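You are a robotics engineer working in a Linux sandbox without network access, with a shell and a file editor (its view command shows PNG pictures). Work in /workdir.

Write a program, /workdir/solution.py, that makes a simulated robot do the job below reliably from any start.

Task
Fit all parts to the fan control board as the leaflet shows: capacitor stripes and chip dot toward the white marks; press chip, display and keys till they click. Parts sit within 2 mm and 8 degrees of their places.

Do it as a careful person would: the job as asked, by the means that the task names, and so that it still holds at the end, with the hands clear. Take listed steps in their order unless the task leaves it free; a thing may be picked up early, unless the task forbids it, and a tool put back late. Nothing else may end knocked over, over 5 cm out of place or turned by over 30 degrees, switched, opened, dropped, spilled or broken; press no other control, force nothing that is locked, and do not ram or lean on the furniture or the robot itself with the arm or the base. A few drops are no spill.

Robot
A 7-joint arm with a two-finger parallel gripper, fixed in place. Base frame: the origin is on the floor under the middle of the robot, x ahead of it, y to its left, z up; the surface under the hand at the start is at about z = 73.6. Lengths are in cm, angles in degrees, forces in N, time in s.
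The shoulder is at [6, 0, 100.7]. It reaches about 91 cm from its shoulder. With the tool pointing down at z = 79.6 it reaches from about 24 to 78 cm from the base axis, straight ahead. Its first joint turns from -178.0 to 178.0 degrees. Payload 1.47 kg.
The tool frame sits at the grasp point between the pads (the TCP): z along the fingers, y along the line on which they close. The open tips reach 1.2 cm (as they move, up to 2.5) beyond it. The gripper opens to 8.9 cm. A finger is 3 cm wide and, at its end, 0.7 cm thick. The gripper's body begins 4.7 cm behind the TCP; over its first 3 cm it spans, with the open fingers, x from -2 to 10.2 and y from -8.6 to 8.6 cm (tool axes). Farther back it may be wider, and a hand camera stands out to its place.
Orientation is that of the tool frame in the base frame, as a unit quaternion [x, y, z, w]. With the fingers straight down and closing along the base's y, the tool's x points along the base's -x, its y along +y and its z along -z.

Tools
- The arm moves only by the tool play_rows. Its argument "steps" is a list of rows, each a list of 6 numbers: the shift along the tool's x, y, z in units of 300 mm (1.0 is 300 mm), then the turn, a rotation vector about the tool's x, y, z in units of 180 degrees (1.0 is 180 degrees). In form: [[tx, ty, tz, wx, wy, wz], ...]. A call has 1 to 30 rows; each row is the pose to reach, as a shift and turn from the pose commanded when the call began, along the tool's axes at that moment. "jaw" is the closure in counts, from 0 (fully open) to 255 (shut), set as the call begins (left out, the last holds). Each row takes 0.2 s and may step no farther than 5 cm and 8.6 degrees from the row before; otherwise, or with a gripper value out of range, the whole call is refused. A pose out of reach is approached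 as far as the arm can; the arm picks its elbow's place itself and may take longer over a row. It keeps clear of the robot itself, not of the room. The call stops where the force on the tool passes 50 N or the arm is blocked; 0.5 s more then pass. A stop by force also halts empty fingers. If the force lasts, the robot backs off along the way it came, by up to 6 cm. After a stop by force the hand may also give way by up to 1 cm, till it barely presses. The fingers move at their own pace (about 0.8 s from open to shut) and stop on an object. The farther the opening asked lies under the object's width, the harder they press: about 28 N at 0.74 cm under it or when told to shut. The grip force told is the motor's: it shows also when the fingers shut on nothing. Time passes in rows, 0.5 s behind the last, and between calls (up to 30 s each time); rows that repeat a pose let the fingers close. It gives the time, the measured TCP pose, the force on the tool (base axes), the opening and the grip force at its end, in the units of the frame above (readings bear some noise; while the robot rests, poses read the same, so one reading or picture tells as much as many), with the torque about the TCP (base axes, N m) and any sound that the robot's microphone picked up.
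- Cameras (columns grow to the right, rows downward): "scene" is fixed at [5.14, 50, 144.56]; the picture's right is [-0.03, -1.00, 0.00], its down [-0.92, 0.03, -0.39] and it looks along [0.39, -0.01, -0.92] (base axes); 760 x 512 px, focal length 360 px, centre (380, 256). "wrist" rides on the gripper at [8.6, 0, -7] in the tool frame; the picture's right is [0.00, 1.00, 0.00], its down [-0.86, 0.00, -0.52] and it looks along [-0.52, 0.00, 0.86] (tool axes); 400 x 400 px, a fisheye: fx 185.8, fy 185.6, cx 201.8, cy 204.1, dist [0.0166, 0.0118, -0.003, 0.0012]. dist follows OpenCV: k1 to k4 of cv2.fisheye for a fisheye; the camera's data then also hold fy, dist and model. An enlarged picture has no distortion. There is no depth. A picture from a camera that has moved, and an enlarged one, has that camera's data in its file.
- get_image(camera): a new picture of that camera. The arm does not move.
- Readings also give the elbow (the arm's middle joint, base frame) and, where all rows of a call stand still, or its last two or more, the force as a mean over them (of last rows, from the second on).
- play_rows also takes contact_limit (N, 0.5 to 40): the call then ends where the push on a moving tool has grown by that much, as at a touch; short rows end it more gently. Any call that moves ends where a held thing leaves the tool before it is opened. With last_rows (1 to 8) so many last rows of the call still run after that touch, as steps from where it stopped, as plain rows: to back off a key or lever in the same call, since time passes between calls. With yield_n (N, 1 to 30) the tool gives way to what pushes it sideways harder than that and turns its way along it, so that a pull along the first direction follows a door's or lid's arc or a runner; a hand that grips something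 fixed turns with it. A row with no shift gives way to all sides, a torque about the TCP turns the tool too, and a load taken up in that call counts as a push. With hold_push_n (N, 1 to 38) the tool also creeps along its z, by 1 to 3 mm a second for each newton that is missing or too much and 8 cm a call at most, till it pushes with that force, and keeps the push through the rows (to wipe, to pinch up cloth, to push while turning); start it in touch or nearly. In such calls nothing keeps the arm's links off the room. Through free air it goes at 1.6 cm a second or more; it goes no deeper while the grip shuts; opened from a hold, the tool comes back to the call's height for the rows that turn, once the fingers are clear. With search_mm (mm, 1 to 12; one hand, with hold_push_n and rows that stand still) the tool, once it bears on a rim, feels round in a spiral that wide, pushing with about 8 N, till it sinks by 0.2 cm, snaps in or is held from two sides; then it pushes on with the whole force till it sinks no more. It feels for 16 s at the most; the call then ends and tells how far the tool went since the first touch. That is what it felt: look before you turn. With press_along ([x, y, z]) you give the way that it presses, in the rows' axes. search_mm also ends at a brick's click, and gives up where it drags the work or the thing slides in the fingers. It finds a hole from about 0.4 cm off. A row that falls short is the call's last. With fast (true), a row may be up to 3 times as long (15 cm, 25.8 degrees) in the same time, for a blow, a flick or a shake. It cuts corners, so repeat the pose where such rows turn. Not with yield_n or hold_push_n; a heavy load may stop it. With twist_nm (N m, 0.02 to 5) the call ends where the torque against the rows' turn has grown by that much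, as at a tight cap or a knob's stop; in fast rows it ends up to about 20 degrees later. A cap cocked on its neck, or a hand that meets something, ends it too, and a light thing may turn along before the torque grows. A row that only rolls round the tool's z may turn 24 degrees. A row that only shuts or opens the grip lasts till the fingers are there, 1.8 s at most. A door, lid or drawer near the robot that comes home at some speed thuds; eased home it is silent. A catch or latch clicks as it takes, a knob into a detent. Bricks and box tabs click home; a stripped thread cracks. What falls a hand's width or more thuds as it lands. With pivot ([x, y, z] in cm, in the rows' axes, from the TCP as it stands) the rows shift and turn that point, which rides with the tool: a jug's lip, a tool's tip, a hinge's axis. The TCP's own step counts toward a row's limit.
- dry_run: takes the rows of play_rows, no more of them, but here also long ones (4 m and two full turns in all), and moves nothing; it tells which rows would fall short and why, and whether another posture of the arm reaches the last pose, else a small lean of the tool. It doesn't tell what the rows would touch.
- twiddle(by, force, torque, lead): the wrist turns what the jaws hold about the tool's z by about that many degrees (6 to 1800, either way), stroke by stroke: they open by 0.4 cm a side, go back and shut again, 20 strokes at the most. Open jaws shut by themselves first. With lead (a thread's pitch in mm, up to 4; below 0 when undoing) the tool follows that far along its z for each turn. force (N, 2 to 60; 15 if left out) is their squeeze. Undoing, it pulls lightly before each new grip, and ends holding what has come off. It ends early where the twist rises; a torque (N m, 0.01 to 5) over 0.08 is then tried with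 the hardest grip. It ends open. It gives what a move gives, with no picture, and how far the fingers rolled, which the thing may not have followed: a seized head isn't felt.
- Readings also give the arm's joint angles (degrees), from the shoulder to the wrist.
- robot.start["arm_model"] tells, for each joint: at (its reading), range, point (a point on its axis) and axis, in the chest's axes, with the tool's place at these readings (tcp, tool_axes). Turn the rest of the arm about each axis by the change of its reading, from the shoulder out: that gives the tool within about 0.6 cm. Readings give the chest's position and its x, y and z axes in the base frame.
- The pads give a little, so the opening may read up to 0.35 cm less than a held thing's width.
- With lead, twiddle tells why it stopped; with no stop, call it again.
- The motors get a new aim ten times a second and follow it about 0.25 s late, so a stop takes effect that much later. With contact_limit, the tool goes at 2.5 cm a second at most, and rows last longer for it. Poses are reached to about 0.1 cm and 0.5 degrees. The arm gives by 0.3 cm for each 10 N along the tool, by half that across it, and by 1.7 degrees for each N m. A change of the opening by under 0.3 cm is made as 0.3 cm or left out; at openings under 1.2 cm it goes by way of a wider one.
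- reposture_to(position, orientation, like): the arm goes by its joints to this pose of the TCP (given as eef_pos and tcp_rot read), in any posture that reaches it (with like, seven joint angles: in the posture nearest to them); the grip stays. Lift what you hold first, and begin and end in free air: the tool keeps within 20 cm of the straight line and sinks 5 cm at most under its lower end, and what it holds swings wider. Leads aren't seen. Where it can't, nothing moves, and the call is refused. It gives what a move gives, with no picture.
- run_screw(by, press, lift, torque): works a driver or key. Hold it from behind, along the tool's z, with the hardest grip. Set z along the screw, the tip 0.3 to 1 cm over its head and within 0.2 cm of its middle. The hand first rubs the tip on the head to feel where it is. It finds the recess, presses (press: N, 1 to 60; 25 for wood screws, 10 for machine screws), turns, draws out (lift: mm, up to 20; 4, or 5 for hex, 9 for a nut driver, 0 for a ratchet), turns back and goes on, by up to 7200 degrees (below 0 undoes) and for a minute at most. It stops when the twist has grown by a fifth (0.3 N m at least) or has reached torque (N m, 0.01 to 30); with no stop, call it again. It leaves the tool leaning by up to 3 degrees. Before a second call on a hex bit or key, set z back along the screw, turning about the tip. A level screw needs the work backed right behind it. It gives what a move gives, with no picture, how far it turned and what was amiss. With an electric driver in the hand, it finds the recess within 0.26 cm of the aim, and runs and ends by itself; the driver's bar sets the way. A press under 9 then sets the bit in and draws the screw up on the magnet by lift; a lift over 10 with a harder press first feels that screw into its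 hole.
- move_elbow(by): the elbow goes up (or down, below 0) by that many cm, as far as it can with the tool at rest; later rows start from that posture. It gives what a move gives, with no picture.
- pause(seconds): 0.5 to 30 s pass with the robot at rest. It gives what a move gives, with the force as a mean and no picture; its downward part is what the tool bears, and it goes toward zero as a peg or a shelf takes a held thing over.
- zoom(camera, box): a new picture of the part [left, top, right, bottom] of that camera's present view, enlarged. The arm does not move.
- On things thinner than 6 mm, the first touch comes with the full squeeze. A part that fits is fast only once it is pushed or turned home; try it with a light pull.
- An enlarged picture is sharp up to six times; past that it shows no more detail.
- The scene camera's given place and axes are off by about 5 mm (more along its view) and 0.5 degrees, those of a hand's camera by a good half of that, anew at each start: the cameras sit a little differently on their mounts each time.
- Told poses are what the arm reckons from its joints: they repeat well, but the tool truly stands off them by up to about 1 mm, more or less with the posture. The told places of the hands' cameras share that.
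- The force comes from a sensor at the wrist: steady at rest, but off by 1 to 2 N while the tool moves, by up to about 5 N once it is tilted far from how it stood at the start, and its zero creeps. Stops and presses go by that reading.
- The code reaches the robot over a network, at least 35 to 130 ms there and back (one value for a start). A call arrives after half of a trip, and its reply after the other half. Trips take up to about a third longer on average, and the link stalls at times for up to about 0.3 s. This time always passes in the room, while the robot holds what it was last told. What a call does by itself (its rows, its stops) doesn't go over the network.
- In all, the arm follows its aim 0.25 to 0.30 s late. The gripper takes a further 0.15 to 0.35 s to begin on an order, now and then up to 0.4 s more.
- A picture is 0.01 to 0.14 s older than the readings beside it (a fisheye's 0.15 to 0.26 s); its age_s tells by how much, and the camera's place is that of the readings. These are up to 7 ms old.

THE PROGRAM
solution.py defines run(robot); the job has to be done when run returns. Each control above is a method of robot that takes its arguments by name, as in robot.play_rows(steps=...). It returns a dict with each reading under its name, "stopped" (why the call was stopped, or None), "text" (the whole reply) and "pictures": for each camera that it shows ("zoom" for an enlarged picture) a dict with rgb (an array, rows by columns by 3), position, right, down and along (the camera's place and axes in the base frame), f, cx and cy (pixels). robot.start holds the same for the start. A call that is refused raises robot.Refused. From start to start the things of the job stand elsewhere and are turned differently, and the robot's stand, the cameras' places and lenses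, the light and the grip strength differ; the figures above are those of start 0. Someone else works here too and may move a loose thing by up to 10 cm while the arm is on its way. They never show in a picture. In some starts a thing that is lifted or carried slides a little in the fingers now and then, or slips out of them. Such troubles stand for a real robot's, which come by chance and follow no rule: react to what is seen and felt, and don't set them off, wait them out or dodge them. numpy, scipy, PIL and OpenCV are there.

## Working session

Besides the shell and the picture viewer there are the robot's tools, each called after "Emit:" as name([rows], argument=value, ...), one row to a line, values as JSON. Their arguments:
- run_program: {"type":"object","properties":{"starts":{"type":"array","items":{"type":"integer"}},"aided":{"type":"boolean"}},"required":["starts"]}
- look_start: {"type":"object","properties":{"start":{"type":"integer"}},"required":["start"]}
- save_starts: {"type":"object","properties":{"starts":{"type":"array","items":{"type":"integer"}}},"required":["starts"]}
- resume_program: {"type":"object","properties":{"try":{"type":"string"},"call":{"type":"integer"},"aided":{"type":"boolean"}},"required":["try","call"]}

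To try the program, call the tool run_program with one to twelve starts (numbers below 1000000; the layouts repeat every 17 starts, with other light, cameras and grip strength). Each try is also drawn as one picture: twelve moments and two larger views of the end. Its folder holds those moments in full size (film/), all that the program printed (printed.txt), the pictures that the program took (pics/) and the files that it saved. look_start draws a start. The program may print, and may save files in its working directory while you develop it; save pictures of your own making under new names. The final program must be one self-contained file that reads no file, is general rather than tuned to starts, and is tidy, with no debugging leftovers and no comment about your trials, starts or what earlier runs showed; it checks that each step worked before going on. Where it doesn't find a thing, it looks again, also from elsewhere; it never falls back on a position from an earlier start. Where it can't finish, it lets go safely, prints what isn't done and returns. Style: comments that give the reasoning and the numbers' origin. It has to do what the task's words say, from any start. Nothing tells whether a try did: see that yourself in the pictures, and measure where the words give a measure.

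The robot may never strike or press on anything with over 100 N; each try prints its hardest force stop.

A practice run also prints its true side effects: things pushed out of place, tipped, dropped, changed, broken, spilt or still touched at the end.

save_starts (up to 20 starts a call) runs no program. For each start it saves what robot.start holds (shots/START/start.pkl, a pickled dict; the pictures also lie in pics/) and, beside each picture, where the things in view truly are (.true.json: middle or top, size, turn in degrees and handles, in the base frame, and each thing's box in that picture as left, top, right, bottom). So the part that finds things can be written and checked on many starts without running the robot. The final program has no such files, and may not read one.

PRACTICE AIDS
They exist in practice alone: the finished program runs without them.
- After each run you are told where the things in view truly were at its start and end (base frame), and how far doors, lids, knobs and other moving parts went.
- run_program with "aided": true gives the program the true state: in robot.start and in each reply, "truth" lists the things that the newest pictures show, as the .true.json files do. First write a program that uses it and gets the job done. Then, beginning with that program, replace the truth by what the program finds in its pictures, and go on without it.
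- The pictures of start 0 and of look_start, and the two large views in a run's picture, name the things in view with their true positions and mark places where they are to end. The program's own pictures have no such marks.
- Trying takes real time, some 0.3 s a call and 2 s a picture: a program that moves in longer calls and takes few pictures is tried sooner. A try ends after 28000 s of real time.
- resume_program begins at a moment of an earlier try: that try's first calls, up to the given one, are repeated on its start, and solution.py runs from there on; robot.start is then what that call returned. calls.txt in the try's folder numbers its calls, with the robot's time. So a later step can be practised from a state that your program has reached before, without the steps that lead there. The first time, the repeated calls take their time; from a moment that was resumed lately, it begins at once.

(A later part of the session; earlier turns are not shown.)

```bash
cd /workdir && cat src/45_identify.py src/22_parts.py; cat dev/common.py dev/hook.py
```

```text
# ---------------------------------------------------------------------------
# Telling which part lies somewhere, and how
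# ---------------------------------------------------------------------------

# Each colour's tones (brightness against the picture's median) and their spreads.
COLOURS = {
    "black": ((-1.0, 0.02, 0.02), (0.35, 0.06, 0.10)),
    "iron": ((-0.7, 0.05, -0.03), (0.40, 0.10, 0.13)),
    "grey": ((-0.4, -0.01, 0.07), (0.33, 0.05, 0.07)),
    "glass": ((-0.4, 0.03, 0.05), (0.60, 0.06, 0.07)),
    "metal": ((-0.35, 0.01, -0.01), (0.50, 0.06, 0.08)),
    "silver": ((0.15, 0.0, 0.04), (0.30, 0.06, 0.08)),
    "white": ((0.1, 0.05, -0.03), (0.35, 0.08, 0.07)),
    "red": ((-0.7, 0.95, 0.02), (0.35, 0.25, 0.20)),
    "copper": ((-1.15, 0.76, -0.5), (0.40, 0.22, 0.32)),
    "brown": ((-1.05, 0.27, -0.1), (0.35, 0.11, 0.13)),
    "yellow": ((-0.35, 0.15, -0.88), (0.40, 0.09, 0.30)),
    "green": ((-0.75, -0.53, -0.36), (0.35, 0.20, 0.15)),
    "blue": ((-0.45, -0.36, 0.52), (0.40, 0.20, 0.15)),
    "purple": ((-0.75, 0.35, 0.45), (0.35, 0.15, 0.18)),
}
SURE, LIKELY = 0.48, 0.36  # parts score over 0.5; knots, print and folds of cloth under 0.35
SEATED = 0.22  # among its neighbours on the board a part scores over 0.3, an empty seat 0.1
Match = namedtuple("Match", "score shape pose way_is_clear", defaults=[False])


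def likeness(found, colours):
    """From 1 where tones are those of the named colours, to 0."""
    mean, spread = np.array([COLOURS[name] for name in colours]).transpose(1, 0, 2)
    return 1 / (1 + ((((found - mean) / spread) ** 2).sum(-1) / 5) ** 3)


def colour_support(shape, X, views, others):
    found = [np.zeros(1)]
    for view in views:
        points, colours = shape.skin(X, view.eye)
        seen = view.shows(points, others)
        if seen.any():
            found.append(likeness(view.tones_at(points[seen]), colours[seen]))
    return np.concatenate(found).mean()


def print_support(shape, X, views, others):
    """How well the shades on the part agree with its marks: summed correlations."""
    score = 0.0
    for view, (points, shades, faint, par) in product(views, shape.prints):
        seen = (view.shows(apply(X, points), others)
                & ~shape.bodies.hide(apply(inv(X), view.eye), points, -0.02))
        if seen.sum() > 10:
            found = view.tones_at(apply(X, points[seen]))[:, 0]
            expected = shades[seen] - shades[seen].mean()
            agreement = np.mean(found * expected) / np.hypot(found.std(), faint)
            score += (agreement - par * expected.std()) / shades.std()
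    return score


def pin_support(shape, X, views, others):
    """Above zero if the pins show where they should, below if they are missing there."""
    score = 0.0
    for view, pin in product(views, shape.pins):
        points = pin.centre + np.outer(np.linspace(-0.2, 0.15, 6), UP)
        hidden = shape.bodies.hide(apply(inv(X), view.eye), points, 0.06)
        points = apply(X, points)
        aside = np.cross(X[:3, 2], unit(points[0] - view.eye))  # short for a pin seen end on
        left, on, right = sample(view.streaks, view.project(
            points + np.outer([-0.15, 0, 0.15], unit(aside))[:, None]))
        seen = view.shows(points, others) & ~hidden
        score += np.mean((on - np.minimum(left, right) - 0.2) * seen) * norm(aside)
    return score


def aligned(shape, X, views, others):
    """The views, each shifted to fit the part: the arm's told poses are off by up to 0.1 cm."""
    views = [copy(view) for view in views]
    for view in views:
        sight = rot(swing(UP, X[:3, 3] - view.eye + 1e-3))
        Y = refine(shape, X, [view], [0.1, 0.1, 0.001, 0.01, 0.01, 0.01], sight, others, 0.07)
        view.set_camera(pose((X - Y)[:3, 3]) @ view.camera)
    return views


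def way_round(shape, X, views, others, hard_floor, axis):
    """The likeliest of the poses that have the same outline, and whether it clearly leads.

    axis: the way in which the part's top is expected to point.
    """
    def merit(Y):
        return pin_support(shape, Y, views, others) + print_support(shape, Y, views, others)

    if shape.round and shape.pins and 0.3 < X[2, 2] < 0.95:
        # Tipped, it stands on its rim and both pins.
        return X @ spin(heading(X[2]) + 90), True
    flips = [X, X @ pose(2 * shape.middle, turns(0, 180))][:1 + shape.reversible]
    flips = [Y for Y in flips if apply(Y, UP * shape.foot)[2] > hard_floor - 0.25] or flips
    rolls = range(0, shape.period or 1, 6 if shape.round else 180)
    poses = [Y @ spin(roll) for Y in flips for roll in rolls]
    merits = np.array([merit(Y) + 0.35 * Y[:3, 2] @ axis for Y in poses])
    X = poses[merits.argmax()]
    lead = merits.max() - merits[[shape.misfit(X, Y) > 15 for Y in poses]].max(initial=-9)
    if shape.round and shape.pins:
        X = max((X @ spin(roll) for roll in np.arange(-4.5, 5, 1.5)), key=merit)
    return X, lead > 0.25 or X[2, 2] > 0.95  # upright, it shows no more from elsewhere


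def stances(shape, sunk):
    """One rest for each way of lying that looks different; also with its pins sunk, if asked."""
    found = {}
    for X, _ in [(pose(), 90)] * bool(sunk) + shape.rests:
        key = np.round([X[2, 2], X[2, 3] / 2, abs(X[2, 0]) * (not shape.round)], 1)
        found.setdefault(tuple(key), X)
    return list(found.values())


class Search:
    """Slides a part's edges over views of a patch, at every yaw."""

    SCALE = 12  # pixels per cm

    def __init__(self, views, cells):
        """cells: points on the ground; the part's middle lies over one of them, or nearly."""
        self.centre = cells.mean(0) + 0.8 * UP
        slack = 0.8 if len(cells) * CELL ** 2 > 3 else 1.4  # a small patch may be just one end of it
        reach = min(np.abs(cells - self.centre)[:, :2].max() + slack, 5.0)
        self.steps = round(reach * self.SCALE)
        steps = np.arange(-self.steps, self.steps + 1) / self.SCALE
        self.shifts = grid(-steps, steps, [0])[:, [1, 0, 2]]
        self.allowed = norm((self.centre + self.shifts[:, None] - cells)[..., :2], axis=2).min(1) < slack
        self.tones = np.array([view.tones_at(self.centre + self.shifts[self.allowed])
                               for view in views])
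        self.flats = [view.from_above(self.centre, reach + 3.5, self.SCALE) for view in views]
        self.windows = []
        for flat in self.flats:
            n = len(flat.valid)
            pixels = grid(range(n), range(n))[:, ::-1].reshape(n, n, 2)
            slopes = np.array([flat.slope_across(pixels, np.tile(normal[:2], (n, 1)))
                               for normal in ring(np.arange(8) * 22.5)], np.float32) ** 2
            maps = [blur(m * flat.valid, 0.7) for m in slopes / (slopes + (4 * flat.grain) ** 2)]
            self.windows.append(np.lib.stride_tricks.sliding_window_view(
                np.array(maps), [len(steps)] * 2, (1, 2)))

    def may_be(self, shape):
        """Whether 0.15 square cm of the patch have the colour of the part's bulk."""
        colour = max(shape.solids, key=lambda solid: solid.half.prod()).colour
        return (likeness(self.tones, [colour]) > 0.6).sum(1).mean() > 0.15 * self.SCALE ** 2

    def slide(self, shape, X):
        total = count = 0
        for flat, windows in zip(self.flats, self.windows):
            points, tangents = shape.edges(X, flat.eye)
            points, tangents = (a[::len(a) // 100 + 1] for a in (points, tangents))
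            pixels = flat.project(points)
            ways = heading((flat.project(points + 0.01 * tangents) - pixels).T)
            u, v = np.clip(np.round(pixels).astype(int) - self.steps, 0, windows.shape[1] - 1).T
            total = total + windows[np.round(ways / 22.5 + 4).astype(int) % 8, v, u].sum(0)
            count += len(points)
        scores = total.ravel() * self.allowed / count
        return Match(scores.max(), shape, pose(self.shifts[scores.argmax()]) @ X)

    def matches(self, shape, floor, sunk):
        """The best rough pose for each of the part's stances."""
        for stance in stances(shape, sunk):
            span = 360 if abs(stance[2, 2]) < 0.99 else 1 if shape.round else 180
            tried = []
            for yaw in range(0, span, 9):
                X = spin(yaw) @ stance
                X[:3, 3] += [*(self.centre - apply(X, shape.middle))[:2], floor]
                tried.append(self.slide(shape, X))
            yield max(tried, key=lambda match: match.score)


def fit_lying(shape, X, views, others):
    """A part's exact pose; it may lean on something or hang in the foam, if that fits better."""
    # The two edges of a flange, 0.3 cm apart, are easily taken for each other, and fins fit
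    # anywhere along their length.
    starts = [X @ pose(UP * z) for z in ((0, -0.3, 0.3) if shape in (CHOKE, COOLER) else (0,))]
    X = max((refine(shape, Y, views, [0.3, 0.3, 0.1, 0.01, 0.01, 8], others=others) for Y in starts),
            key=lambda Y: edge_support(shape, Y, views, others))
    free = refine(shape, X, views, [0.3, 0.3, 0.3, 10, 10, 8], others=others, reach=0.15)
    better = edge_support(shape, free, views, others) > 1.1 * edge_support(shape, X, views, others)
    X = free if better and angle_between(free[2, :3], X[2, :3]) > 3 else X
    if shape.round and angle_between(X[:3, 2], UP) < 9:  # its rounded rim makes it seem to lean
        return pose(apply(X, shape.middle), turns(2, heading(X[:3, 0]))) @ pose(-shape.middle)
    return X


def rate(shape, X, views, others):
    return edge_support(shape, X, views, others) * colour_support(shape, X, views, others) ** 0.5


def stands_right(shape, X, views, others):
    """Whether the views show a part straight in its seat, and its marks not on the wrong side."""
    Y = refine(shape, X, views, [0.15, 0.15, 0.15, 6, 6, 3], others=others, reach=0.15)
    if shape.pins and angle_between(Y[:3, 2], UP) > 5:  # what has clicked home cannot lean
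        return False
    views = aligned(shape, X, views, others)
    lead = print_support(shape, X, views, others) - print_support(shape, X @ spin(180), views, others)
    return rate(shape, X, views, others) > SEATED and lead > -0.5


def buried(shape, X, others):
    """The share of a part that would lie inside other things, whose dark rims pass for parts."""
    core = shape.middle + grid(*[(-0.6, 0, 0.6)] * 3) * [*shape.half[:2], shape.height / 2]
    return np.mean(others.distance(apply(X, core) + 0.08 * UP) < 0)


def identify(views, cells, floors, others, shapes, axis):
    """The part that a patch most likely is. floors: heights, each with whether it takes pins."""
    search = Search(views, cells)
    rough = [(match, floor - 9 * sunk) for shape in filter(search.may_be, shapes)
             for floor, sunk in floors for match in search.matches(shape, floor, sunk)
             if buried(shape, match.pose, others) < 0.3]
    rough.sort(key=lambda entry: -entry[0].score * colour_support(*entry[0][1:3], views, others) ** 0.5)
    found = [Match(0.0, None, None)]
    for match, hard_floor in rough[:5]:
        shape, X = match.shape, fit_lying(match.shape, match.pose, views, others)
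        X, sure = way_round(shape, X, aligned(shape, X, views, others), others, hard_floor, axis)
        X = fit_lying(shape, X, views, others)
        shown = np.mean([view.shows(shape.edges(X, view.eye)[0], others).mean() for view in views])
        if shown > 0.35 and buried(shape, X, others) < 0.05:
            score = rate(shape, X, aligned(shape, X, views, others), others)
            found.append(Match(score * (0.9 if X[:3, 2] @ axis < -0.9 else 1), shape, X, sure))
    return max(found, key=lambda match: match.score)


# ---------------------------------------------------------------------------
# The kit. Sizes and places were measured in calibrated close-up pictures.
# ---------------------------------------------------------------------------

SLIMMER = 0.05  # a drum looks this much thinner than the fingers find it
# Points on a part and their shades. A contrast under faint may be mere shading or a highlight.
# A correlation under par counts against the mark.
Print = namedtuple("Print", "points shades faint par", defaults=[0.1, 0.25])


def pair(spacing):
    return [(-spacing / 2, 0), (spacing / 2, 0)]


def lettering(z, *rows):
    """Light print on a top, in cells of 0.04 x 0.084 cm."""
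    xs, ys = spaced(0.02 * len(rows[0]), 0.04), 0.03 - spaced(0.042 * len(rows), 0.084)
    shades = np.array([[" .+#".index(cell) for cell in row] for row in rows])
    return Print(grid(xs, ys, [z]), shades.T.ravel())


def capacitor(name, diameter, height, spacing, colour):
    """A can with a silver top, a dark cross on that, and a light stripe."""
    radius, stripe = (diameter - SLIMMER) / 2, 35
    out = ring(spaced(180, 4))
    sleeve = np.vstack([out * radius * r + UP * height * h
                        for r, h in ((1, 0.3), (1, 0.8), (0.8, 1), (0.9, 1))])
    top = np.vstack([out * radius * r + UP * height for r in (0.35, 0.5)])
    cross = -np.exp(-((np.abs(top[:, 0]) - np.abs(top[:, 1])) / 0.05) ** 2)
    return Shape(name, [drum(2 * radius, 0, height, colour)], pair(spacing),
                 discs=[(0, 0.73 * radius)], stripe=stripe, period=360, hull=[drum(diameter, 0, height)],
                 prints=[Print(sleeve, np.abs(heading(sleeve.T)) < stripe, 0.35), Print(top, cross)])


def chip():
    ends = np.vstack([ring(spaced(180, 20)) * 0.15 + [x, 0, 0.5] for x in (-1.45, 1.45)])
    body = box(3.7, 1.42, 0, 0.5, "black")
    return Shape("chip", [body], discs=[(-1.45, 0.24)], prints=[Print(ends, ends[:, 0] < 0, par=0.5)],
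                 period=360, hull=[body, box(3.4, 1.4, -0.4, 0)])


def display():
    frame = [[-1.2, -0.9, 0.8], [1.2, -0.9, 0.8], [1.2, 0.9, 0.8], [-1.2, 0.9, 0.8]]
    digits = [([s * x, -0.6, 0.8], [s * x, 0.6, 0.8]) for s in (-1, 1) for x in (0.8, 0.93)]
    body = box(2.5, 1.9, 0, 0.8, "white")
    return Shape("display", [body, box(2.4, 1.8, 0.76, 0.815, "glass")], period=360,
                 lines=[*zip(frame, np.roll(frame, 1, 0)), *digits],
                 reversible=False, hull=[body, box(2.2, 1.6, -0.4, 0)])


def key(name, diameter, colour):
    """A cap that is plain but for the dark bore in its underside."""
    underside = np.vstack([ring(spaced(180, 20)) * radius for radius in (0.15, 0.47)])
    return Shape(name, [drum(diameter, 0, 1.1, colour)], period=0,
                 prints=[Print(underside, norm(underside, axis=1) > 0.3)])


CHIP, DISPLAY = chip(), display()
WHITE_KEY, RED_KEY = key("white key", 1.23, "white"), key("red key", 1.49, "red")
TERMINAL = Shape(
    "terminal strip",
    [box(2.4, 1.2, 0, 1.05, "green")]
    + [box(0.11, 1.2, 1.05, 1.5, "green", x=0.762 * k) for k in (-1.5, -0.5, 0.5, 1.5)]
    + [drum(0.55, 1.05, 1.32, "metal", x=0.762 * k) for k in (-1, 0, 1)],
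    [(0.762 * k, 0) for k in (-1, 0, 1)], reversible=False, hull=[box(2.4, 1.2, 0, 1.5)])
BUZZER = Shape("buzzer", [drum(1.7 - SLIMMER, 0, 1.2, "black")], pair(0.76), discs=[(0, 0.15)],
< truncated lines 293-295 >
...elay", [box(1.9, 1.55, 0, 1.55, "blue")], [(-0.65, 0), (0.65, 0.5), (0.65, -0.5)],
    period=360, prints=[lettering(1.55, "   ... ....   .. ..    ..  ...     ..   ",
                                        "  .+#+.#++#. .#+.++  .+#+ +#.#+    ##.  ",
                                        "   .#+ ..#+   +#+#.    #+.#+ ++   +#++  ",
                                        "   .#+ +#+    .##+     #+.#+ #+   ##+#. ",
                                        "   .+.+##+.    +#.     ++ +#+#.  .+. +. ")])
PURPLE = capacitor("purple capacitor", 1.25, 2.0, 0.52, "purple")
BROWN = capacitor("brown capacitor", 1.6, 2.6, 0.75, "brown")
CHOKE = Shape(
    "choke",
    [drum(1.46, 0, 0.3, "iron"), drum(1.4, 0.3, 1.6, "copper"), drum(1.46, 1.6, 1.9, "iron")],
    pair(0.75), hull=[drum(1.5, 0, 1.9)])
YELLOW = Shape("yellow capacitor", [box(2.6, 1.1, 0, 1.9, "yellow")], pair(2.25))
GREY = Shape("grey capacitor", [box(3.2, 1.4, 0, 2.4, "grey")], pair(2.75))
COOLER = Shape(
    "cooler",
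    [box(2.3, 0.23, 0, 2.5, "metal")]
    + [box(0.11, 1.6, 0, 2.5, "metal", x=0.365 * k) for k in range(-3, 4)],
    pair(1.8), hull=[box(2.3, 1.6, 0, 2.5)])
TRANSFORMER = Shape(
    "transformer",
    [box(3.0, 2.6, 0, 0.45, "black"), box(3.2, 1.2, 0.45, 2.8, "iron"),
     box(2.0, 2.55, 0.45, 2.3, "yellow")],
    [(-1.0, -0.9), (1.0, -0.9), (-0.5, 0.9), (0.5, 0.9)], period=360, reversible=False,
    prints=[lettering(2.8, "    .++.  .++.  .++.   .+  +.        .+. .+++.   .+. .+.   ",
                           "   .+ .#..+ .#..#  #.  .#..#.   .   .+#+.+#.+#+  .#+ +#.   ",
                           "     .+.   .+. +#  #+   #++#    .     #+   .++    .#.++    ",
                           "    ++.   ++.  +#  #+   +##+          #+  .#+      ###.    ",
                           "   .##++ .##++  +##+    .##.   .+.    ++ .##++.    +#+     ")])
CLICKING = (DISPLAY, CHIP, WHITE_KEY, RED_KEY)

# The leaflet's steps 2 to 10: each part with its seat in the board's frame. That frame lies
# in the middle of the board's top, x toward the keys, y toward the transformer's row.
STEPS = [
    [(DISPLAY, (-10.3, -3.6, 0.58)), (CHIP, (-5.4, -3.6, 0.5))],
    [(WHITE_KEY, (x, -3.6, 0.4)) for x in (5.1, 7.8, 10.5)] + [(RED_KEY, (2.2, -3.6, 0.4))],
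    [(TERMINAL, (-10.3, 3.6, 0)), (BUZZER, (-1.2, -3.6, 0))],
    [(RELAY, (x, 0, 0)) for x in (-10.3, -6.8, -3.3)],
    [(PURPLE, (x, 0, 0)) for x in (7.1, 10.2)],
    [(BROWN, (x, -0.2, 0)) for x in (0.3, 3.8)],
    [(CHOKE, (-2.7, 3.6, 0)), (YELLOW, (-6.3, 3.6, 0))],
    [(GREY, (10.2, 3.6, 0)), (COOLER, (5.8, 3.6, 0))],
    [(TRANSFORMER, (1.3, 3.6, 0))],
]
SEATS = [entry for step in STEPS for entry in step]
HOLES = np.array([seat + pin.centre * [1, 1, 0] for shape, seat in SEATS for pin in shape.pins])
WHITE_MARKS = np.array([np.add(seat, [0.45, side * 0.5, 0]) for shape, seat in SEATS
                        if shape.stripe for side in (-1, 1)])

BOARD_HEIGHT = 3.2
BOARD = Shape(
    "board",
    [box(25, 11, -0.2, 0, "board"), box(28.4, 13.2, -BOARD_HEIGHT, -2.75, "metal")]
    + [box(1.45, 11.9, -2.75, 0.14, "black", x=x) for x in (-13.22, 13.22)]
    + [drum(0.95, 0.14, 0.5, "metal", x, y) for x in (-13.27, 13.27) for y in (-4.5, 4.5)]
    + [box(2.6, 2, 0, 0.45, "black", -10.3, -3.6), box(3.9, 2, 0, 0.45, "black", -5.4, -3.6)]
    + [solid for x in (2.2, 5.1, 7.8, 10.5) for solid in
       (box(1.2, 1.2, 0, 0.37, "metal", x, -3.6), drum(0.45, 0.37, 0.75, "yellow", x, -3.6))],
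    pitch=0.6)
# The row of small resistors, and the space under the board.
BOARD.hull += [box(23, 0.3, 0, 0.22, y=-1.9), box(25, 10.6, -2.75, -0.2)]
FOAM_HEIGHT = 1.4
PAD = Shape("pad", [box(16.45, 22, 0.4, FOAM_HEIGHT, "foam"), box(17.2, 22.8, 0, 0.4, "black")],
            pitch=0.6)
# The leaflet's frame lies in its face, at the middle of its foot; it leans 30 degrees back.
LEAFLET = Shape("leaflet", [box(42.2, 30, -0.1, 0, "white", y=15)], pitch=0.9,
                lines=[([x, 0.8, 0], [x, 27.2, 0]) for x in (-10.1, 0, 10.1)]
                + [([-20, y, 0], [20, y, 0]) for y in (0.8, 9.6, 18.4, 27.2)],
                hull=[box(42.6, 30.6, -1.0, 0.1, y=15)])
LEAFLET_STAND = [box(43, 20.5, 0, 0.4, y=10), box(30, 10, 0, 14, y=14)]
LEAFLET_STANCE = pose(UP * 0.3, rot([60, 0, 0]))
TABLE = Shape("table", [box(144, 79, -3, 0, "wood")], pitch=1.5)
# The table stands in a corner of the room.
WALLS = [box(10, 300, -50, 150, x=76), box(300, 10, -50, 150, y=43.5)]
import sys,glob,pickle,time,os,json
os.environ["OMP_NUM_THREADS"]=os.environ["OPENBLAS_NUM_THREADS"]="1"
sys.path.insert(0,'/workdir/dev')
from mont import mont
import numpy as np, cv2
from collections import namedtuple
from functools import cached_property, lru_cache
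from itertools import product
from scipy import ndimage
from scipy.optimize import least_squares
from scipy.spatial import ConvexHull
from scipy.spatial.transform import Rotation
np.set_printoptions(precision=3,suppress=True,linewidth=160)
for _f in sorted(glob.glob('/workdir/src/*.py')): exec(compile(open(_f).read(),_f,'exec'))
def load(f): return pickle.load(open(f,'rb'))
def mkview(p,X=np.eye(4)):
    return View(p['rgb'].astype(np.float32),p,camera_pose(p)@X,Bodies([(p['T'],sum(hand_solids(p['width'])[:2],[]))]))
def draw(v,shape,X,others=None,k=1,im=None,col=(0,255,255)):
    if im is None: im=cv2.resize(np.clip(v.rgb,0,255).astype(np.uint8),None,fx=k,fy=k,interpolation=cv2.INTER_CUBIC)
    P,T=shape.edges(X,v.eye); P=P[v.shows(P,others)]
    for u in v.project(P): cv2.circle(im,tuple(np.round(((u+.5)*k-.5)*16).astype(int).tolist()),10,col,-1,cv2.LINE_AA,4)
    return im
def lv(f):
    p=load(f); p['rgb']=cv2.imdecode(np.frombuffer(p['png'],np.uint8),1)
    v=View(p['rgb']*p['gains'],p,camera_pose(p)@p['error'],Bodies([(p['T'],sum(hand_solids(p['width'])[:2],[]))])); v.n=int(os.path.basename(f)[:3]); v.tool=p['T']; return v
def vn(d,n): return lv(glob.glob(f'{d}/{n:03d}_*.pkl')[0])
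PARTS=list(dict.fromkeys(s for s,_ in SEATS)); BY={s.name:s for s in PARTS}
def lw(f):
    d=load(f); w=World(d['pads'],d['board'],d['leaflet'],d['table']); w.clutter=[Solid(*s) for s in d['clutter']]; w.fitted={min((p for _,p in SEATS),key=lambda p:norm(X[:3,3]-p)):(BY[s],X) for s,X in d['fitted']}
    w.things=[Thing(a,BY[b],c) for a,b,c,e in d['things']]; w.patches=[Patch(*p) for p in d['patches']]
    w.d=d; return w
NM={'round buzzer':BUZZER,'terminal strip':TERMINAL,'blue relay':RELAY,'small purple capacitor':PURPLE,'tall brown capacitor':BROWN,'copper choke':CHOKE,'yellow filter capacitor':YELLOW,'grey motor capacitor':GREY,'finned board cooler':COOLER,'small transformer':TRANSFORMER,'long chip':CHIP,'two-digit display':DISPLAY,'cream key cap':WHITE_KEY,'red key cap':RED_KEY}
from multiprocessing import Pool
cv2.setNumThreads(1)
def u8(a): return np.clip(a,0,255).astype(np.uint8)
def crop(v,im,c,half=2.0,k=1):
    u=(v.project(c)*k).astype(int); r=int(half*v.scale(c)*k); im=np.pad(im,((r,r),(r,r),(0,0))); return im[u[1]:u[1]+2*r,u[0]:u[0]+2*r]
def lo(I):
    o=Bodies([]); o.__dict__.update(I['others']); return o
def cases(names):
    """(run dir, shape, pose, view numbers, truth)"""
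    out=[]
    for d,k,M,rk,T,_ in load('/workdir/dev/id1.pk'):
        if M[0][1] in names and M[0][0]>.42: out.append((d,BY[M[0][1]],M[0][2],load(d+'/world.pk')['groups'][k],T))
    for f in sorted(glob.glob('../runs/*/i*.pk')):
        I=load(f)
        if I['m'][1] in names and I['m'][0]>.42: out.append((os.path.dirname(f),BY[I['m'][1]],I['m'][2],I['views'],None))
    return out
# ---- dev hook
import builtins, pickle, time, traceback, sys
np.set_printoptions(precision=2,suppress=True,linewidth=200)
_t0=time.time(); _S=dict(clock=0,n=0,calls=0,truth={},tag='')
def log(*a):
    with open('log.txt','a') as f: builtins.print(f"[{_S['calls']} {_S['clock']:.0f}s/{time.time()-_t0:.0f} v{_S['n']}]",*[round(float(x),2) if isinstance(x,(float,np.floating)) else x for x in a],file=f)
def print(*a): log('PRINT',*a); builtins.print(*a)
class Spy:
    def __init__(s,r): s._r=r; s.start=r.start; s.Refused=r.Refused
    def __getattr__(s,k):
        f=getattr(s._r,k)
        def g(**kw):
            try: r=f(**kw)
            except s.Refused as e: log('REFUSED',k,e,np.array(kw.get('like',[])),np.array(kw.get('position',[]))); raise
            _S['calls']+=1; _S['moment']=np.array(r.get('moment',_S.get('moment')))
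            _S['clock']=r.get('clock',_S['clock'])
            if r.get('truth'): _S['truth']=r['truth']
            if k=='reposture_to' and np.abs(np.array(r['joint angles'])-kw['like']).max()>12: log('POSTURE',np.array(kw['like']),r['joint angles'])
            if r.get('heard') or (r.get('stopped') and 'as much as was asked' not in r['stopped']): log('   ',k,'heard',r.get('heard'),'stopped',r.get('stopped'))
            return r
        return g
_zoom=Eyes.zoom
def _z(self,c):
    v=_zoom(self,c); p={k:x for k,x in v.lens.items() if k!='rgb'}; fr=sys._getframe(1)
    while fr.f_code.co_name in('z','look','<listcomp>','<genexpr>'): fr=fr.f_back
    p.update(png=cv2.imencode('.png',v.lens['rgb'])[1].tobytes(),T=self.arm.tool,width=self.arm.width,q=self.arm.joints,error=self.error,gains=self.gains.copy(),truth=_S['truth'],tag=_S['tag'])
    pickle.dump(p,open(f"{_S['n']:03d}_{fr.f_code.co_name}.pkl",'wb')); v.n=_S['n']; _S['v']=v; _S['n']+=1; return v
Eyes.zoom=_z
def dump_world(w,name,**more):
    pickle.dump(dict(pads=w.pads,board=w.board,leaflet=w.leaflet,table=w.table,clutter=[tuple(s) for s in w.clutter],fitted=[(s.name,X) for s,X in w.fitted.values()],things=[(t.score,t.shape.name,t.pose,t.roll_known) for t in w.things],patches=[(p.cells,p.strength) for p in w.patches],**more),open(name+'.pk','wb'))
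TN={'round buzzer':BUZZER,'terminal strip':TERMINAL,'blue relay':RELAY,'small purple capacitor':PURPLE,'tall brown capacitor':BROWN,'copper choke':CHOKE,'yellow filter capacitor':YELLOW,'grey motor capacitor':GREY,'finned board cooler':COOLER,'small transformer':TRANSFORMER,'long chip':CHIP,'two-digit display':DISPLAY,'cream key cap':WHITE_KEY,'red key cap':RED_KEY}
def truth(shape,X,F=None):
    """true centre less the centre at F (or X); tilt; yaw less F's"""
    F=X if F is None else F; m=UP*(shape.height+shape.foot)/2; T=[t for t in _S['truth'] if TN.get(t['name']) is shape]
    if not T: return 'T-'
    t=min(T,key=lambda t:norm(apply(X,m)-t['centre']))
    return f"T{t['centre']-apply(F,m)} tilt {t.get('tilt')}/{angle_between(F[:3,2],UP):.0f} yaw {wrap(t.get('yaw',0)-heading(F[:3,0])):.0f}"
def trace(cls,name,pre=None,post=None):
    f=getattr(cls,name)
    def g(*a,**k):
        if pre: pre(*a,**k)
        r=f(*a,**k)
        if post: post(r,*a,**k)
        return r
    setattr(cls,name,g)
def _fit(s,shape,place,**k):
    if _S.get('place')!=place: log('=====',shape.name,place)
    _S['place']=place; dump_world(s.world,f"w{_S['calls']:04d}",error=s.eyes.error,gains=s.eyes.gains)
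trace(Fitter,'advance',_fit)
_work=Fitter.work
def _w(s):
    left=_work(s); lost=[]
    while left and s.world and s.world.things and len(lost)<2:
        print('GIVEUP',left[0][0].name); lost.append(left[0]); SEATS.remove(left[0]); s.prepare=lambda:True; s.picks=[]; left=_work(s)
    return left+lost
Fitter.work=_w
trace(Handler,'draw_out',None,lambda r,s,p:log('  draw',s.arm.bearing))
_sr=stands_right
def stands_right(shape,X,views,o):
    r=_sr(shape,X,views,o)
    if _S['rate']<.3 or not r: log('  review',shape.name,r,_S['rate'])
    return r
def _plan(r,s):
    g,X=r[:2]; t=s.thing; tool=t.pose@g.tool; dump_world(s.world,f"p{_S['calls']:04d}",thing=(t.shape.name,t.pose))
    log(f"  plan r{norm((t.centre-SHOULDER)[:2]):.0f} t{angle_between(t.pose[:3,2],UP):.0f} ->",'seat' if X is None else f"t{angle_between(X[:3,2],UP):.0f} {X[:3,3]}",f"c{g.cost:.1f} w{g.width:.1f} lean{angle_between(tool[:3,2],-UP):.0f}/{angle_between(((pose() if X is None else X)@g.tool)[:3,2],-UP):.0f} tip{apply(g.tool,UP*tip_reach(g.width)).round(1)} y{g.tool[:3,1]}")
trace(Planner,'plan',None,_plan); trace(Planner,'lever',None,lambda r,s:log('  lever',r[0].cost,r[1],'lean',angle_between((s.thing.pose@r[0].tool)[:3,2],-UP),(s.thing.pose@r[0].tool)[:3,1]@s.pad[:3,:3]*np.sign(r[1]))); trace(Planner,'haul',lambda s:log('  haul'))
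def _c0(s,t): _S['X0']=t.pose
def _c1(r,s,t): log('  confirm',t.centre-apply(_S['X0'],t.shape.middle),'rate',_S['rate'],truth(t.shape,t.pose))
trace(Handler,'confirm',_c0,_c1)
_rate=rate
def rate(*a): _S['rate']=_rate(*a); return _S['rate']
def _l0(s,*a,**k): _S['G0']=s.grip.tool
def _l1(r,s,*a,**k):
    sh=s.shape; X0=s.arm.tool@inv(_S['G0']); X=s.load_pose; A=sliding_axes(s.arm.tool)
    pickle.dump(dict(shape=sh.name,X0=X0,X=X,view=_S['n']-1,a=a,k=k),open(f"h{_S['n']-1:03d}.pk",'wb'))
    log('  load',(apply(X,sh.middle)-apply(X0,sh.middle))@A,(rotvec(X@inv(X0))@A).round(),'w',s.arm.width,s.arm.grip_force,'sup',edge_support(sh,X,[_S['v']],None),truth(sh,X))
trace(Handler,'look_at_load',_l0,_l1)
def _t0_(s,*a,**k): _S['B0']=s.world.board.copy()
def _t1(r,s,spot=(0,0,0),*a,**k): log('  board',bool(r),apply(s.world.board,spot)-apply(_S['B0'],spot),rotvec(s.world.board@inv(_S['B0']))[2])
trace(Lookout,'track_board',_t0_,_t1); trace(Lookout,'locate_board',_t0_,_t1)
def _sv(r,s,*a): log('survey',len(s.world.patches),'patches',len(s.world.things),'things'); dump_world(s.world,f"s{_S['calls']:04d}")
trace(Lookout,'survey',None,_sv)
_identify=identify
def identify(views,cells,floors,others,shapes,axis):
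    m=_identify(views,cells,floors,others,shapes,axis)
    pickle.dump(dict(views=[v.n for v in views],cells=cells,floors=floors,axis=axis,others=others.__dict__,m=(m.score,m.shape and m.shape.name,m.pose,m.way_is_clear)),open(f"i{views[0].n:03d}_{len(views)}_{len(cells)}.pk",'wb'))
    log(' id',[v.n for v in views],cells.mean(0),m.score,*((m.shape.name,m.way_is_clear,truth(m.shape,m.pose)) if m.shape else ()))
    return m
_run=run
def run(robot):
    try: _run(Spy(robot))
    except Exception: log(traceback.format_exc()); builtins.print('CRASH')
    log('end')
_adj=adjust_camera
def adjust_camera(s,b):
    e,B=_adj(s,b)
    log('camera',e[:3,3],rotvec(e),'board',B[:3,3],heading(B[:3,0]),'holes',[len(x[1]) for x in s],'miss',np.array([np.median(norm(to_pixels(v.lens,apply(inv(v.camera@e)@B,h))-p,axis=1))/v.scale(B[:3,3]) for v,p,h in s if len(p)]))
    return e,B

def _tap(r,s,seat,h): _S['seat']=seat; _S['F']=s; log('   tap', s.offset(seat, s.load_pose), s.arm.force - s.arm.zero)
trace(Fitter,'tap',None,_tap)
def _push(r,a,*k):
    s=_S.get('F'); log('   pushed',s.offset(_S['seat'],s.load_pose) if s and s.shape else a.tip-_S.get('top',0),a.force-a.zero,a.clicked)
trace(Arm,'push',None,_push)
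trace(Arm,'touch',None,lambda r,a,*k:log('   touch',r,a.tip-_S.get('top',0)) if a.width<.3 else None)
def _cs(s,shape,seat): _S['top']=apply(s.world.board@seat,UP*shape.height); dump_world(s.world,f"e{_S['n']:03d}",shape=shape.name,seat=seat)
trace(Fitter,'check_seat',_cs,lambda r,s,shape,seat:log('   seat',_S['rate'],truth(shape,s.world.board@seat)))
```

```bash
cd /workdir/runs/037_start103 && ls | head; ls pics | head -8; ls pics | wc -l; for k in 002 003 030 031 032; do cat pics/${k}_zoom.json | tr -d ' \n'; echo; done; head -60 calls.txt; cat printed.txt
```

```text
calls.txt
film
film.png
pics
printed.txt
solution.py
000_scene.json
000_scene.png
000_wrist.json
000_wrist.png
001_wrist.json
001_wrist.png
005_zoom.json
005_zoom.png
1860



{"position":[37.78,43.51,96.02],"right":[-0.9986,0.0521,0.0017],"down":[0.0456,0.8555,0.5159],"along":[0.0254,0.5152,-0.8567],"f":542.1,"cx":-27.1,"cy":347.9,"age_s":0.251}
{"position":[37.78,43.51,96.02],"right":[-0.9986,0.0522,0.0017],"down":[0.0456,0.8555,0.5159],"along":[0.0254,0.5152,-0.8567],"f":332.1,"cx":274.7,"cy":517.8,"age_s":0.257}
1 0.0 s get_image
2 3.8 s reposture_to
3 5.0 s pause
4 5.1 s zoom
5 6.7 s reposture_to
6 8.0 s pause
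7 8.0 s zoom
8 9.8 s reposture_to
9 11.0 s pause
10 11.1 s zoom
11 15.3 s reposture_to
12 16.6 s pause
13 16.6 s zoom
14 16.7 s zoom
15 19.0 s reposture_to
16 20.2 s pause
17 20.3 s zoom
18 22.3 s play_rows
19 23.5 s play_rows
20 27.2 s play_rows
21 28.8 s play_rows
22 30.7 s play_rows
23 34.5 s reposture_to
24 35.7 s pause
25 35.8 s zoom
26 35.8 s zoom
27 38.0 s reposture_to
28 39.2 s pause
29 39.3 s zoom
30 39.3 s zoom
31 42.1 s reposture_to
32 43.3 s pause
33 43.3 s zoom
34 43.4 s zoom
35 45.9 s reposture_to
36 47.1 s pause
37 47.2 s zoom
38 47.2 s zoom
39 49.4 s reposture_to
40 50.6 s pause
41 50.7 s zoom
42 50.7 s zoom
43 54.7 s reposture_to
44 55.9 s pause
45 56.0 s zoom
46 57.6 s reposture_to
47 58.8 s pause
48 58.9 s zoom
49 60.4 s reposture_to
50 61.6 s pause
51 61.6 s zoom
52 64.1 s reposture_to
53 65.3 s pause
54 65.4 s zoom
55 65.4 s zoom
56 65.5 s zoom
57 65.5 s zoom
58 65.6 s zoom
59 65.6 s zoom
60 67.1 s reposture_to
red key: it is nowhere in sight
red key: it is nowhere in sight
red key: it is nowhere in sight
Not fitted: red key, terminal strip, buzzer, relay, relay, relay, purple capacitor, purple capacitor, brown capacitor, brown capacitor, choke, yellow capacitor, grey capacitor, cooler, transformercat: pics/002_zoom.json: No such file or directory
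cat: pics/003_zoom.json: No such file or directory
cat: pics/030_zoom.json: No such file or directory
```

```bash
cd /workdir && cat src/85_handler.py src/90_fitter.py
```

```text
# ---------------------------------------------------------------------------
# Picking up and setting down
# ---------------------------------------------------------------------------

SQUEEZE = 0.75  # the opening is asked this far under the part's width, which gives about 20 N


def above(tool, height):
    """The tool drawn up along its pads, so that the fingers keep clear of the part between them."""
    return pose(sliding_axes(tool)[:, 2] * height) @ tool


def fit_held(shape, X, views, axes, forced):
    """The pose of a part between the pads, from a picture and the pose that it had before.

    One picture tells little of distance and tilt, so each change has to be paid for with
    edges that it explains. A carried part may sink a little; only a forced one turns much.
    """
    middle = apply(X, shape.middle)
    poses = [refine(shape, X, views, [0.1, 0.1, 0.003, 0.1, 0.1, 0.5],
                    rot(swing(UP, middle - views[0].eye)))]
    poses += [refine(shape, pose(axes[:, 2] * z) @ X, views, [0.03, 0.05, 0.15, 0.3, 1, 0.3], axes)
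              for z in (0, -0.25, -0.5)]
    poses += [refine(shape, pose(middle + axes @ [x, 0, z], rot(axes[:, 1] * turn)) @ pose(-middle) @ X,
                     views, [0.15, 0.03, 0.15, 0.5, 8, 0.5], axes, reach=0.15)
              for x, z, turn in product((-0.3, 0, 0.3), (-0.3, 0, 0.3), (-15, 0, 15))]
    marks = [edge_marks(shape, Y, views) for Y in poses]
    most = max(1, *(lengths.sum() for _, lengths in marks))
    merits = [(support - 0.3) @ lengths / most - 0.03 * (Y is not poses[0])
              - np.abs((apply(Y, shape.middle) - middle) @ axes) @ [0.25, 0, 0.07]
              - norm(rotvec(Y @ inv(X))) / (400 if forced else 130)
              for Y, (support, lengths) in zip(poses, marks)]
    return poses[np.argmax(merits)]


class Handler:
    """Takes a part, keeps track of how it sits in the fingers, and lets it go."""

    def __init__(self, lookout):
        self.lookout, self.arm, self.eyes = lookout, lookout.arm, lookout.eyes
        self.shape = self.grip = None  # of the held part
        self.picks = []                # the tool's poses each time that this part was picked up
        self.stuck = []                # where parts would not come out of the foam

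    @property
    def world(self):
        return self.lookout.world

    @property
    def load_pose(self):
        return self.arm.tool @ inv(self.grip.tool)

    def opening(self, tool, width, bodies):
        """The widest of a few openings for which the fingers have room to spare."""
        needed = min(CLEARANCE, finger_gap(bodies, tool, width + 2 * PLAY)) - 0.05
        plays = [p for p in (0.8, 0.55) if all(finger_gap(bodies, tool, width + 2 * q) > needed
                                               for q in (0.6, p + 0.2))]
        return width + 2 * max(plays, default=PLAY)

    def lower(self, tool, pace=2.5):
        if not self.arm.move(tool, pace=pace, contact_limit=6):
            raise Trouble(f"stopped on the way down ({self.arm.stopped})")

    def confirm(self, thing):
        """Checks that a part still lies in front of the fingers, and corrects its place."""
        shape, others = thing.shape, self.world.bodies()
        views = [self.eyes.look(thing.centre, shape.radius + 1)]
        X = refine(shape, thing.pose, views, [0.15, 0.15, 0.01, 0.01, 0.01, 3], others=others)
        if rate(shape, X, views, others) < 0.8 * LIKELY and edge_support(shape, X, views, others) < SURE:
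            raise Trouble("it is not where it was seen")
        thing.pose = X

    def grasp(self, thing, grip, squeeze=SQUEEZE):
        arm, bodies = self.arm, self.world.bodies(berth=BERTH)
        opening = self.opening(thing.pose @ grip.tool, grip.width, bodies)
        self.picks.append(thing.pose @ grip.tool)
        arm.set_width(opening)
        self.lookout.go(above(self.picks[-1], HOVER))
        self.confirm(thing)
        tool = self.picks[-1] = thing.pose @ grip.tool
        arm.zero = arm.force
        self.lower(above(tool, 2.5))
        self.lower(above(tool, 0.4))
        arm.move(tool, pace=0.15, contact_limit=3)
        arm.set_width(grip.width - squeeze)
        if abs(arm.width - grip.width) > 0.4:
            arm.set_width(opening)
            raise Trouble("the fingers missed it")
        self.shape, self.grip = thing.shape, grip._replace(width=arm.width)
        # The fingers centre the part; along the pads it stays where it lay.
        offset = apply(inv(tool), arm.tool[:3, 3]) * [1, 0, 1]
        self.note_load(arm.tool @ pose(-offset) @ inv(grip.tool))

    def draw_out(self, pad):
        """Lifts the held part's pins out of the foam.

        Beside a slit they stick, and the pad (2.4 N, half that by its edge) comes along. It is
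        then set back, and all that it may have shifted has to be found anew.
        """
        arm, world = self.arm, self.world
        for height in (0.7, 1.4):
            arm.shift(0.7 * UP, pace=0.3)
            arm.settle()
            if arm.bearing < -0.8:
                arm.shift(-height * UP, pace=0.3, contact_limit=4)
                self.stuck.append(self.load_pose[:3, 3])
                self.let_go()
                world.things = [t for t in world.things if norm((t.pose - pad)[:3, 3]) > 18]
                raise Setback("it sticks in the foam")

    def pry(self, turn):
        """Tips the held part over, bearing on the pad with 10 N. Held flat, it has to follow."""
        arm = self.arm
        for angle in [0] + [turn / 11] * 11:
            if arm.width > self.grip.width - 0.25:
                give = pose(GIVE * (arm.force - arm.zero - 10 * UP))
                arm.move(give @ tipped(arm.tool, arm.width, angle))
        arm.ease()

    def pick_up(self, thing, place, elsewhere):
        """Lifts a part; gives the pose to set it down in, or None if it can go to its place."""
        planner = Planner(self.world, thing, place, self.picks)
        stuck = planner.pad is not None and any(norm(thing.centre - spot) < 2.5 for spot in self.stuck)
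        if stuck:
            grip, turn = planner.lever()
            rest = planner.parking(grip)
            self.grasp(thing, grip, squeeze=grip.width)
            self.pry(turn)
        else:
            grip, rest = planner.haul() if elsewhere else planner.plan()
            self.grasp(thing, grip)
        if planner.pad is not None:
            self.draw_out(planner.pad)
        self.lift(forced=stuck)
        return rest

    def lift(self, forced=False):
        arm = self.arm
        arm.shift(UP, pace=0.3, rest=0)
        arm.shift(UP * (self.picks[-1][2, 3] + HOVER - arm.tool[2, 3]))
        self.look_at_load(forced)

    def note_load(self, X):
        self.grip = self.grip._replace(tool=inv(X) @ self.arm.tool)
        self.arm.load = apply(inv(self.grip.tool), self.shape.shell(0.6))

    def note_empty(self):
        self.shape, self.arm.load = None, np.zeros((0, 3))

    def holding(self):
        """Empty fingers go on shutting, and their force dies away."""
        self.arm.settle()
        if self.shape and (self.arm.grip_force < 3 or self.arm.width < 0.3):
            self.note_empty()
            self.lookout.expect_at(self.arm.tip)
        return self.shape is not None

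    def look_at_load(self, forced=False):
        """Measures how the held part sits; it may have slid or turned between the pads."""
        if not self.holding():
            raise Trouble("it slipped out of the fingers")
        shape, X = self.shape, self.load_pose
        views = [self.eyes.look(apply(X, shape.middle), shape.radius + 1)]
        self.note_load(fit_held(shape, X, views, sliding_axes(self.arm.tool), forced))

    def let_go(self):
        """Opens as far as there is room and draws the fingers out."""
        arm = self.arm
        self.lookout.expect_at(apply(self.load_pose, self.shape.middle), axis=self.load_pose[:3, 2])
        self.note_empty()
        arm.set_width(self.opening(arm.tool, arm.width, self.world.bodies(berth=BERTH)))
        arm.shift(sliding_axes(arm.tool)[:, 2] * HOVER, pace=1.5)

    def release_at(self, tool):
        """Lowers the held part toward a tool pose till it touches, and lets it go."""
        if self.arm.move(raised(tool, 0.7), contact_limit=4):
            self.arm.touch(-2.7 * UP, 2.5)
        self.let_go()

    def set_down(self, X):
        self.lookout.go(raised(X @ self.grip.tool, HOVER))
        self.look_at_load()
        self.release_at(X @ self.grip.tool)

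    def put_back(self):
        """Returns the held part to where it came from; failing that, to what lies below."""
        try:
            self.lookout.go(raised(self.picks[-1], HOVER))
            self.release_at(self.picks[-1])
        except Trouble:
            self.arm.shift(-40 * UP, contact_limit=3)
            self.let_go()


# ---------------------------------------------------------------------------
# Fitting. The board slides at 3 N, so a part is never rubbed over it to find its holes:
# it is borne down lightly, and lifted again if it does not sink.
# ---------------------------------------------------------------------------

def aims(shape):
    """Small shifts and turns with which to try a part in its seat, likeliest first.

    A hole takes a pin from 0.1 cm off. Only a round part's roll can be several degrees out.
    """
    shifts = [0 * UP, *0.14 * ring(np.arange(0, 360, 60)), *0.26 * ring(np.arange(30, 360, 60))]
    rolls = (0, 10, -10, 20, -20) if shape.round and shape.pins else (0,)
    pairs = sorted(product(shifts, rolls), key=lambda aim: np.hypot(norm(aim[0]), aim[1] / 150))
    return [pose(shift) @ spin(roll) for shift, roll in pairs[:13]]


class Fitter(Handler):
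    """Seats are poses in the board's frame, so they follow the board when it is found anew."""

    def best_seat(self, place):
        """Of the poses in which the held part fits its place, the easiest for the arm."""
        seats = [pose(place) @ spin(roll) for roll in range(0, 360, self.shape.period or 30)]
        bodies = self.world.bodies(berth=BERTH)
        efforts = [effort(self.over(seat, 0.15), self.grip.width, bodies, 0) for seat in seats]
        if np.isinf(min(efforts)):
            raise Trouble("held like this, it cannot reach its seat")
        return seats[np.argmin(efforts)]

    def over(self, seat, height):
        """The tool's pose that holds the part at a height over a seat."""
        return raised(self.world.board @ seat @ self.grip.tool, height)

    def offset(self, seat, X):
        return apply(inv(self.world.board @ seat), X[:3, 3])

    def approach(self, place):
        """Brings the held part close over its place, wherever the board now stands; gives the seat."""
        for last in (False, True):
            seat = self.best_seat(place)
            self.lookout.go(self.over(seat, HOVER))
            self.look_at_load()
            if self.lookout.track_board(place, [(self.load_pose, self.shape.hull)]) or last:
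                break
            self.lookout.locate_board()
        self.lower(self.over(seat, 1.6))
        self.look_at_load()
        self.best_seat(place)  # it may have slid on the way
        self.arm.zero = self.arm.force
        self.lower(self.over(seat, 0.9))
        return seat

    def tap(self, seat, height):
        """Bears the held part lightly down toward a height over a seat; gives the height reached."""
        self.arm.move(self.over(seat, height + 0.7), pace=0.4)
        self.arm.move(self.over(seat, height), pace=0.15)
        return self.offset(seat, self.load_pose)[2]

    def enter(self, seat):
        """Feels the held part into its holes; tells whether it sank."""
        arm, shape = self.arm, self.shape

        def sunk():
            return rim - self.offset(seat, self.load_pose)[2]

        # A first touch beside the holes tells how high the part stands when it is not in.
        across = unit(arm.tool[:3, 1] * [1, 1, 0]) @ self.world.board[:3, :3]
        rim = self.tap(pose(0.33 * across) @ seat, 0.1 if shape.pins else 0.03)
        if shape.pins and rim < 0.2:
            arm.ease(0.7)
            rim = self.tap(pose(-0.33 * across) @ seat, 0.1)
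            if rim < 0.2:
                raise Trouble("its pins are not underneath")
        rim = max(rim, 0.3)
        # Pins go in by 0.5 cm, and what has to click goes 0.25 cm before that.
        enough = 0.26 if shape.pins else 0.15
        for aim in aims(shape):
            arm.ease(0.4)
            if arm.bearing < -1.5:  # the holes hold it fast, and the board would come along
                arm.shift(-0.4 * UP)
                return True
            self.tap(seat @ aim, rim - 0.42)
            # A relay's pins are tight from the start. Others are only helped once they are part
            # way in: pushed while on the surface, a part turns between the pads.
            if sunk() < enough and (shape is RELAY or sunk() > 0.42 * enough):
                arm.push(26 if arm.tool[2, 2] < -0.93 and not shape.round else 12,
                         lambda: sunk() > enough + 0.03 or arm.clicked)
                self.look_at_load(forced=True)
                if angle_between(self.load_pose[:3, 2], UP) > 6:
                    break
            if sunk() >= enough or arm.clicked:
                arm.ease()
                return True
        arm.ease(0.4)
        return False

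    def insert(self, place):
        """Leaves the held part standing in its holes; gives its seat."""
        self.arm.clicked = False
        for _ in range(2):
            seat = self.approach(place)
            if self.enter(seat):
                self.let_go()
                return seat
            self.arm.shift(HOVER * UP)
        raise Trouble("it does not go into its holes")

    def pressing_tool(self, top):
        """A free tool pose with the shut finger tips on a point; upright if the arm allows."""
        bodies = self.world.bodies()
        for lean in (0, 12, -12, 25, -25):
            tools = [pose(top, leaning(azimuth_of(top) + yaw) @ turns(0, lean))
                     @ pose([0, -0.6 * np.sign(lean), -tip_reach(0)]) for yaw in range(0, 360, 30)]
            efforts = [effort(T, -2 * PLAY, bodies) - min(finger_gap(bodies, T, 0), 0.6) for T in tools]
            if min(efforts) < np.inf:
                return tools[np.argmin(efforts)]
        raise Trouble("the fingers cannot get at its top")

    def check_seat(self, shape, seat):
        """The camera has to show the part standing in its seat."""
        X, others = self.world.board @ seat, self.world.bodies()
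        views = [self.eyes.look(apply(X, shape.middle), shape.radius + 1)]
        Y = refine(shape, X, views, [0.1, 0.1, 0.3, 3, 3, 3], others=others, reach=0.15)
        if rate(shape, Y, views, others) < SEATED or shape.misfit(X, Y) > 15:
            raise Trouble("it does not stand in its seat")

    def press(self, shape, seat):
        """Presses a part home with the shut fingers, and checks the height of its top."""
        arm, world = self.arm, self.world
        tool = inv(world.board) @ self.pressing_tool(apply(world.board @ seat, UP * shape.height))
        self.lookout.go(raised(world.board @ tool, HOVER))
        self.lookout.track_board(seat[:3, 3], [(world.board @ seat, shape.hull)])
        self.check_seat(shape, seat)
        tool = world.board @ tool

        def proud():
            return arm.tool[2, 3] - tool[2, 3]

        def home():
            if shape in CLICKING:
                return arm.clicked and arm.bearing > 8
            return proud() < 0.08 and arm.bearing > 22

        arm.set_width(0)
        self.lower(raised(tool, 1.6))
        self.lower(raised(tool, 0.6))
        arm.zero = arm.force
        arm.touch(-0.8 * UP)
        # Push fits take up to 35 N; the robot stops by itself at 50.
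        arm.push(40, lambda: home() or proud() < -0.3)
        height = proud()
        arm.ease(0.1)
        arm.shift(HOVER * UP)
        if abs(height) > (0.1 if shape in CLICKING and not arm.clicked else 0.2):
            raise Trouble(f"after pressing, its top is {height:+.2f} cm off")

    def stands_in(self, thing, place):
        """The seat in which a part that was taken for loose already stands, if any."""
        shape = thing.shape
        for roll in range(0, 360, shape.period or 360):
            seat = pose(place) @ spin(roll)
            fits = shape.misfit(self.world.board @ seat, thing.pose) < 15 or not thing.roll_known
            if fits and np.abs(self.offset(seat, thing.pose)).max() < 0.3:
                return seat
        return None

    def advance(self, shape, place, elsewhere):
        """Takes a part of this shape one move nearer to its place, or home.

        elsewhere: it is only moved to an open spot, where it can be seen and gripped anew.
        """
        world, thing = self.world, self.lookout.find(shape)
        # Whatever happens from here on, the part has to be looked for anew.
        world.things.remove(thing)
        self.lookout.expect_at(thing.centre)
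        if shape is DISPLAY:
            # It reads the same either way up, and is taken to lie upright for the worker.
            thing.pose = same_way(thing.pose, world.board if world.on_board(thing) else world.table)
        seat = None if elsewhere else self.stands_in(thing, place)
        if seat is None:
            rest = self.pick_up(thing, place, elsewhere)
            if rest is not None:
                self.set_down(rest)
                return
            seat = self.insert(place)
        self.press(shape, seat)
        world.fitted[place], world.patches, self.picks = (shape, seat), [], []

    def recover(self):
        """Gets the hand clear and empty. After a trouble on the board, that is checked over."""
        arm, world = self.arm, self.world
        at_board = (np.abs(apply(inv(world.board), arm.tip)) < [*BOARD.half, 10]).all()
        if arm.tip[2] < world.board[2, 3] + HOVER - 1:
            arm.shift(HOVER * UP)
        if self.holding():
            self.put_back()
        if at_board:
            with suppress(*FAULTS):
                self.lookout.review()

    def prepare(self):
        for _ in range(3):
            try:
                self.lookout.discover()
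                self.lookout.calibrate()
                self.lookout.survey()
                return True
            except FAULTS as trouble:
                print(f"Looking around: {trouble}")
        return False

    def work(self):
        """Follows the leaflet as far as it can; gives the seats that stay open."""
        if not self.prepare():
            return SEATS
        world, moves, troubles = self.world, Counter(), 0
        while world.open_seats():
            shape, place = world.open_seats()[0]
            moves[place] += 1
            if moves[place] > 18 or troubles > 6:
                break
            try:
                self.advance(shape, place, elsewhere=troubles in (2, 5))
                troubles = 0
                if not world.open_seats():
                    self.lookout.review()
            except FAULTS as trouble:
                print(f"{shape.name}: {trouble}")
                troubles += getattr(trouble, "weight", 1)
                self.recover()
        return world.open_seats()


def run(robot):
    arm = Arm(robot)
    left = Fitter(Lookout(arm, Eyes(arm))).work()
    print("Not fitted: " + ", ".join(shape.name for shape, _ in left) if left
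          else "All parts are fitted.")
```

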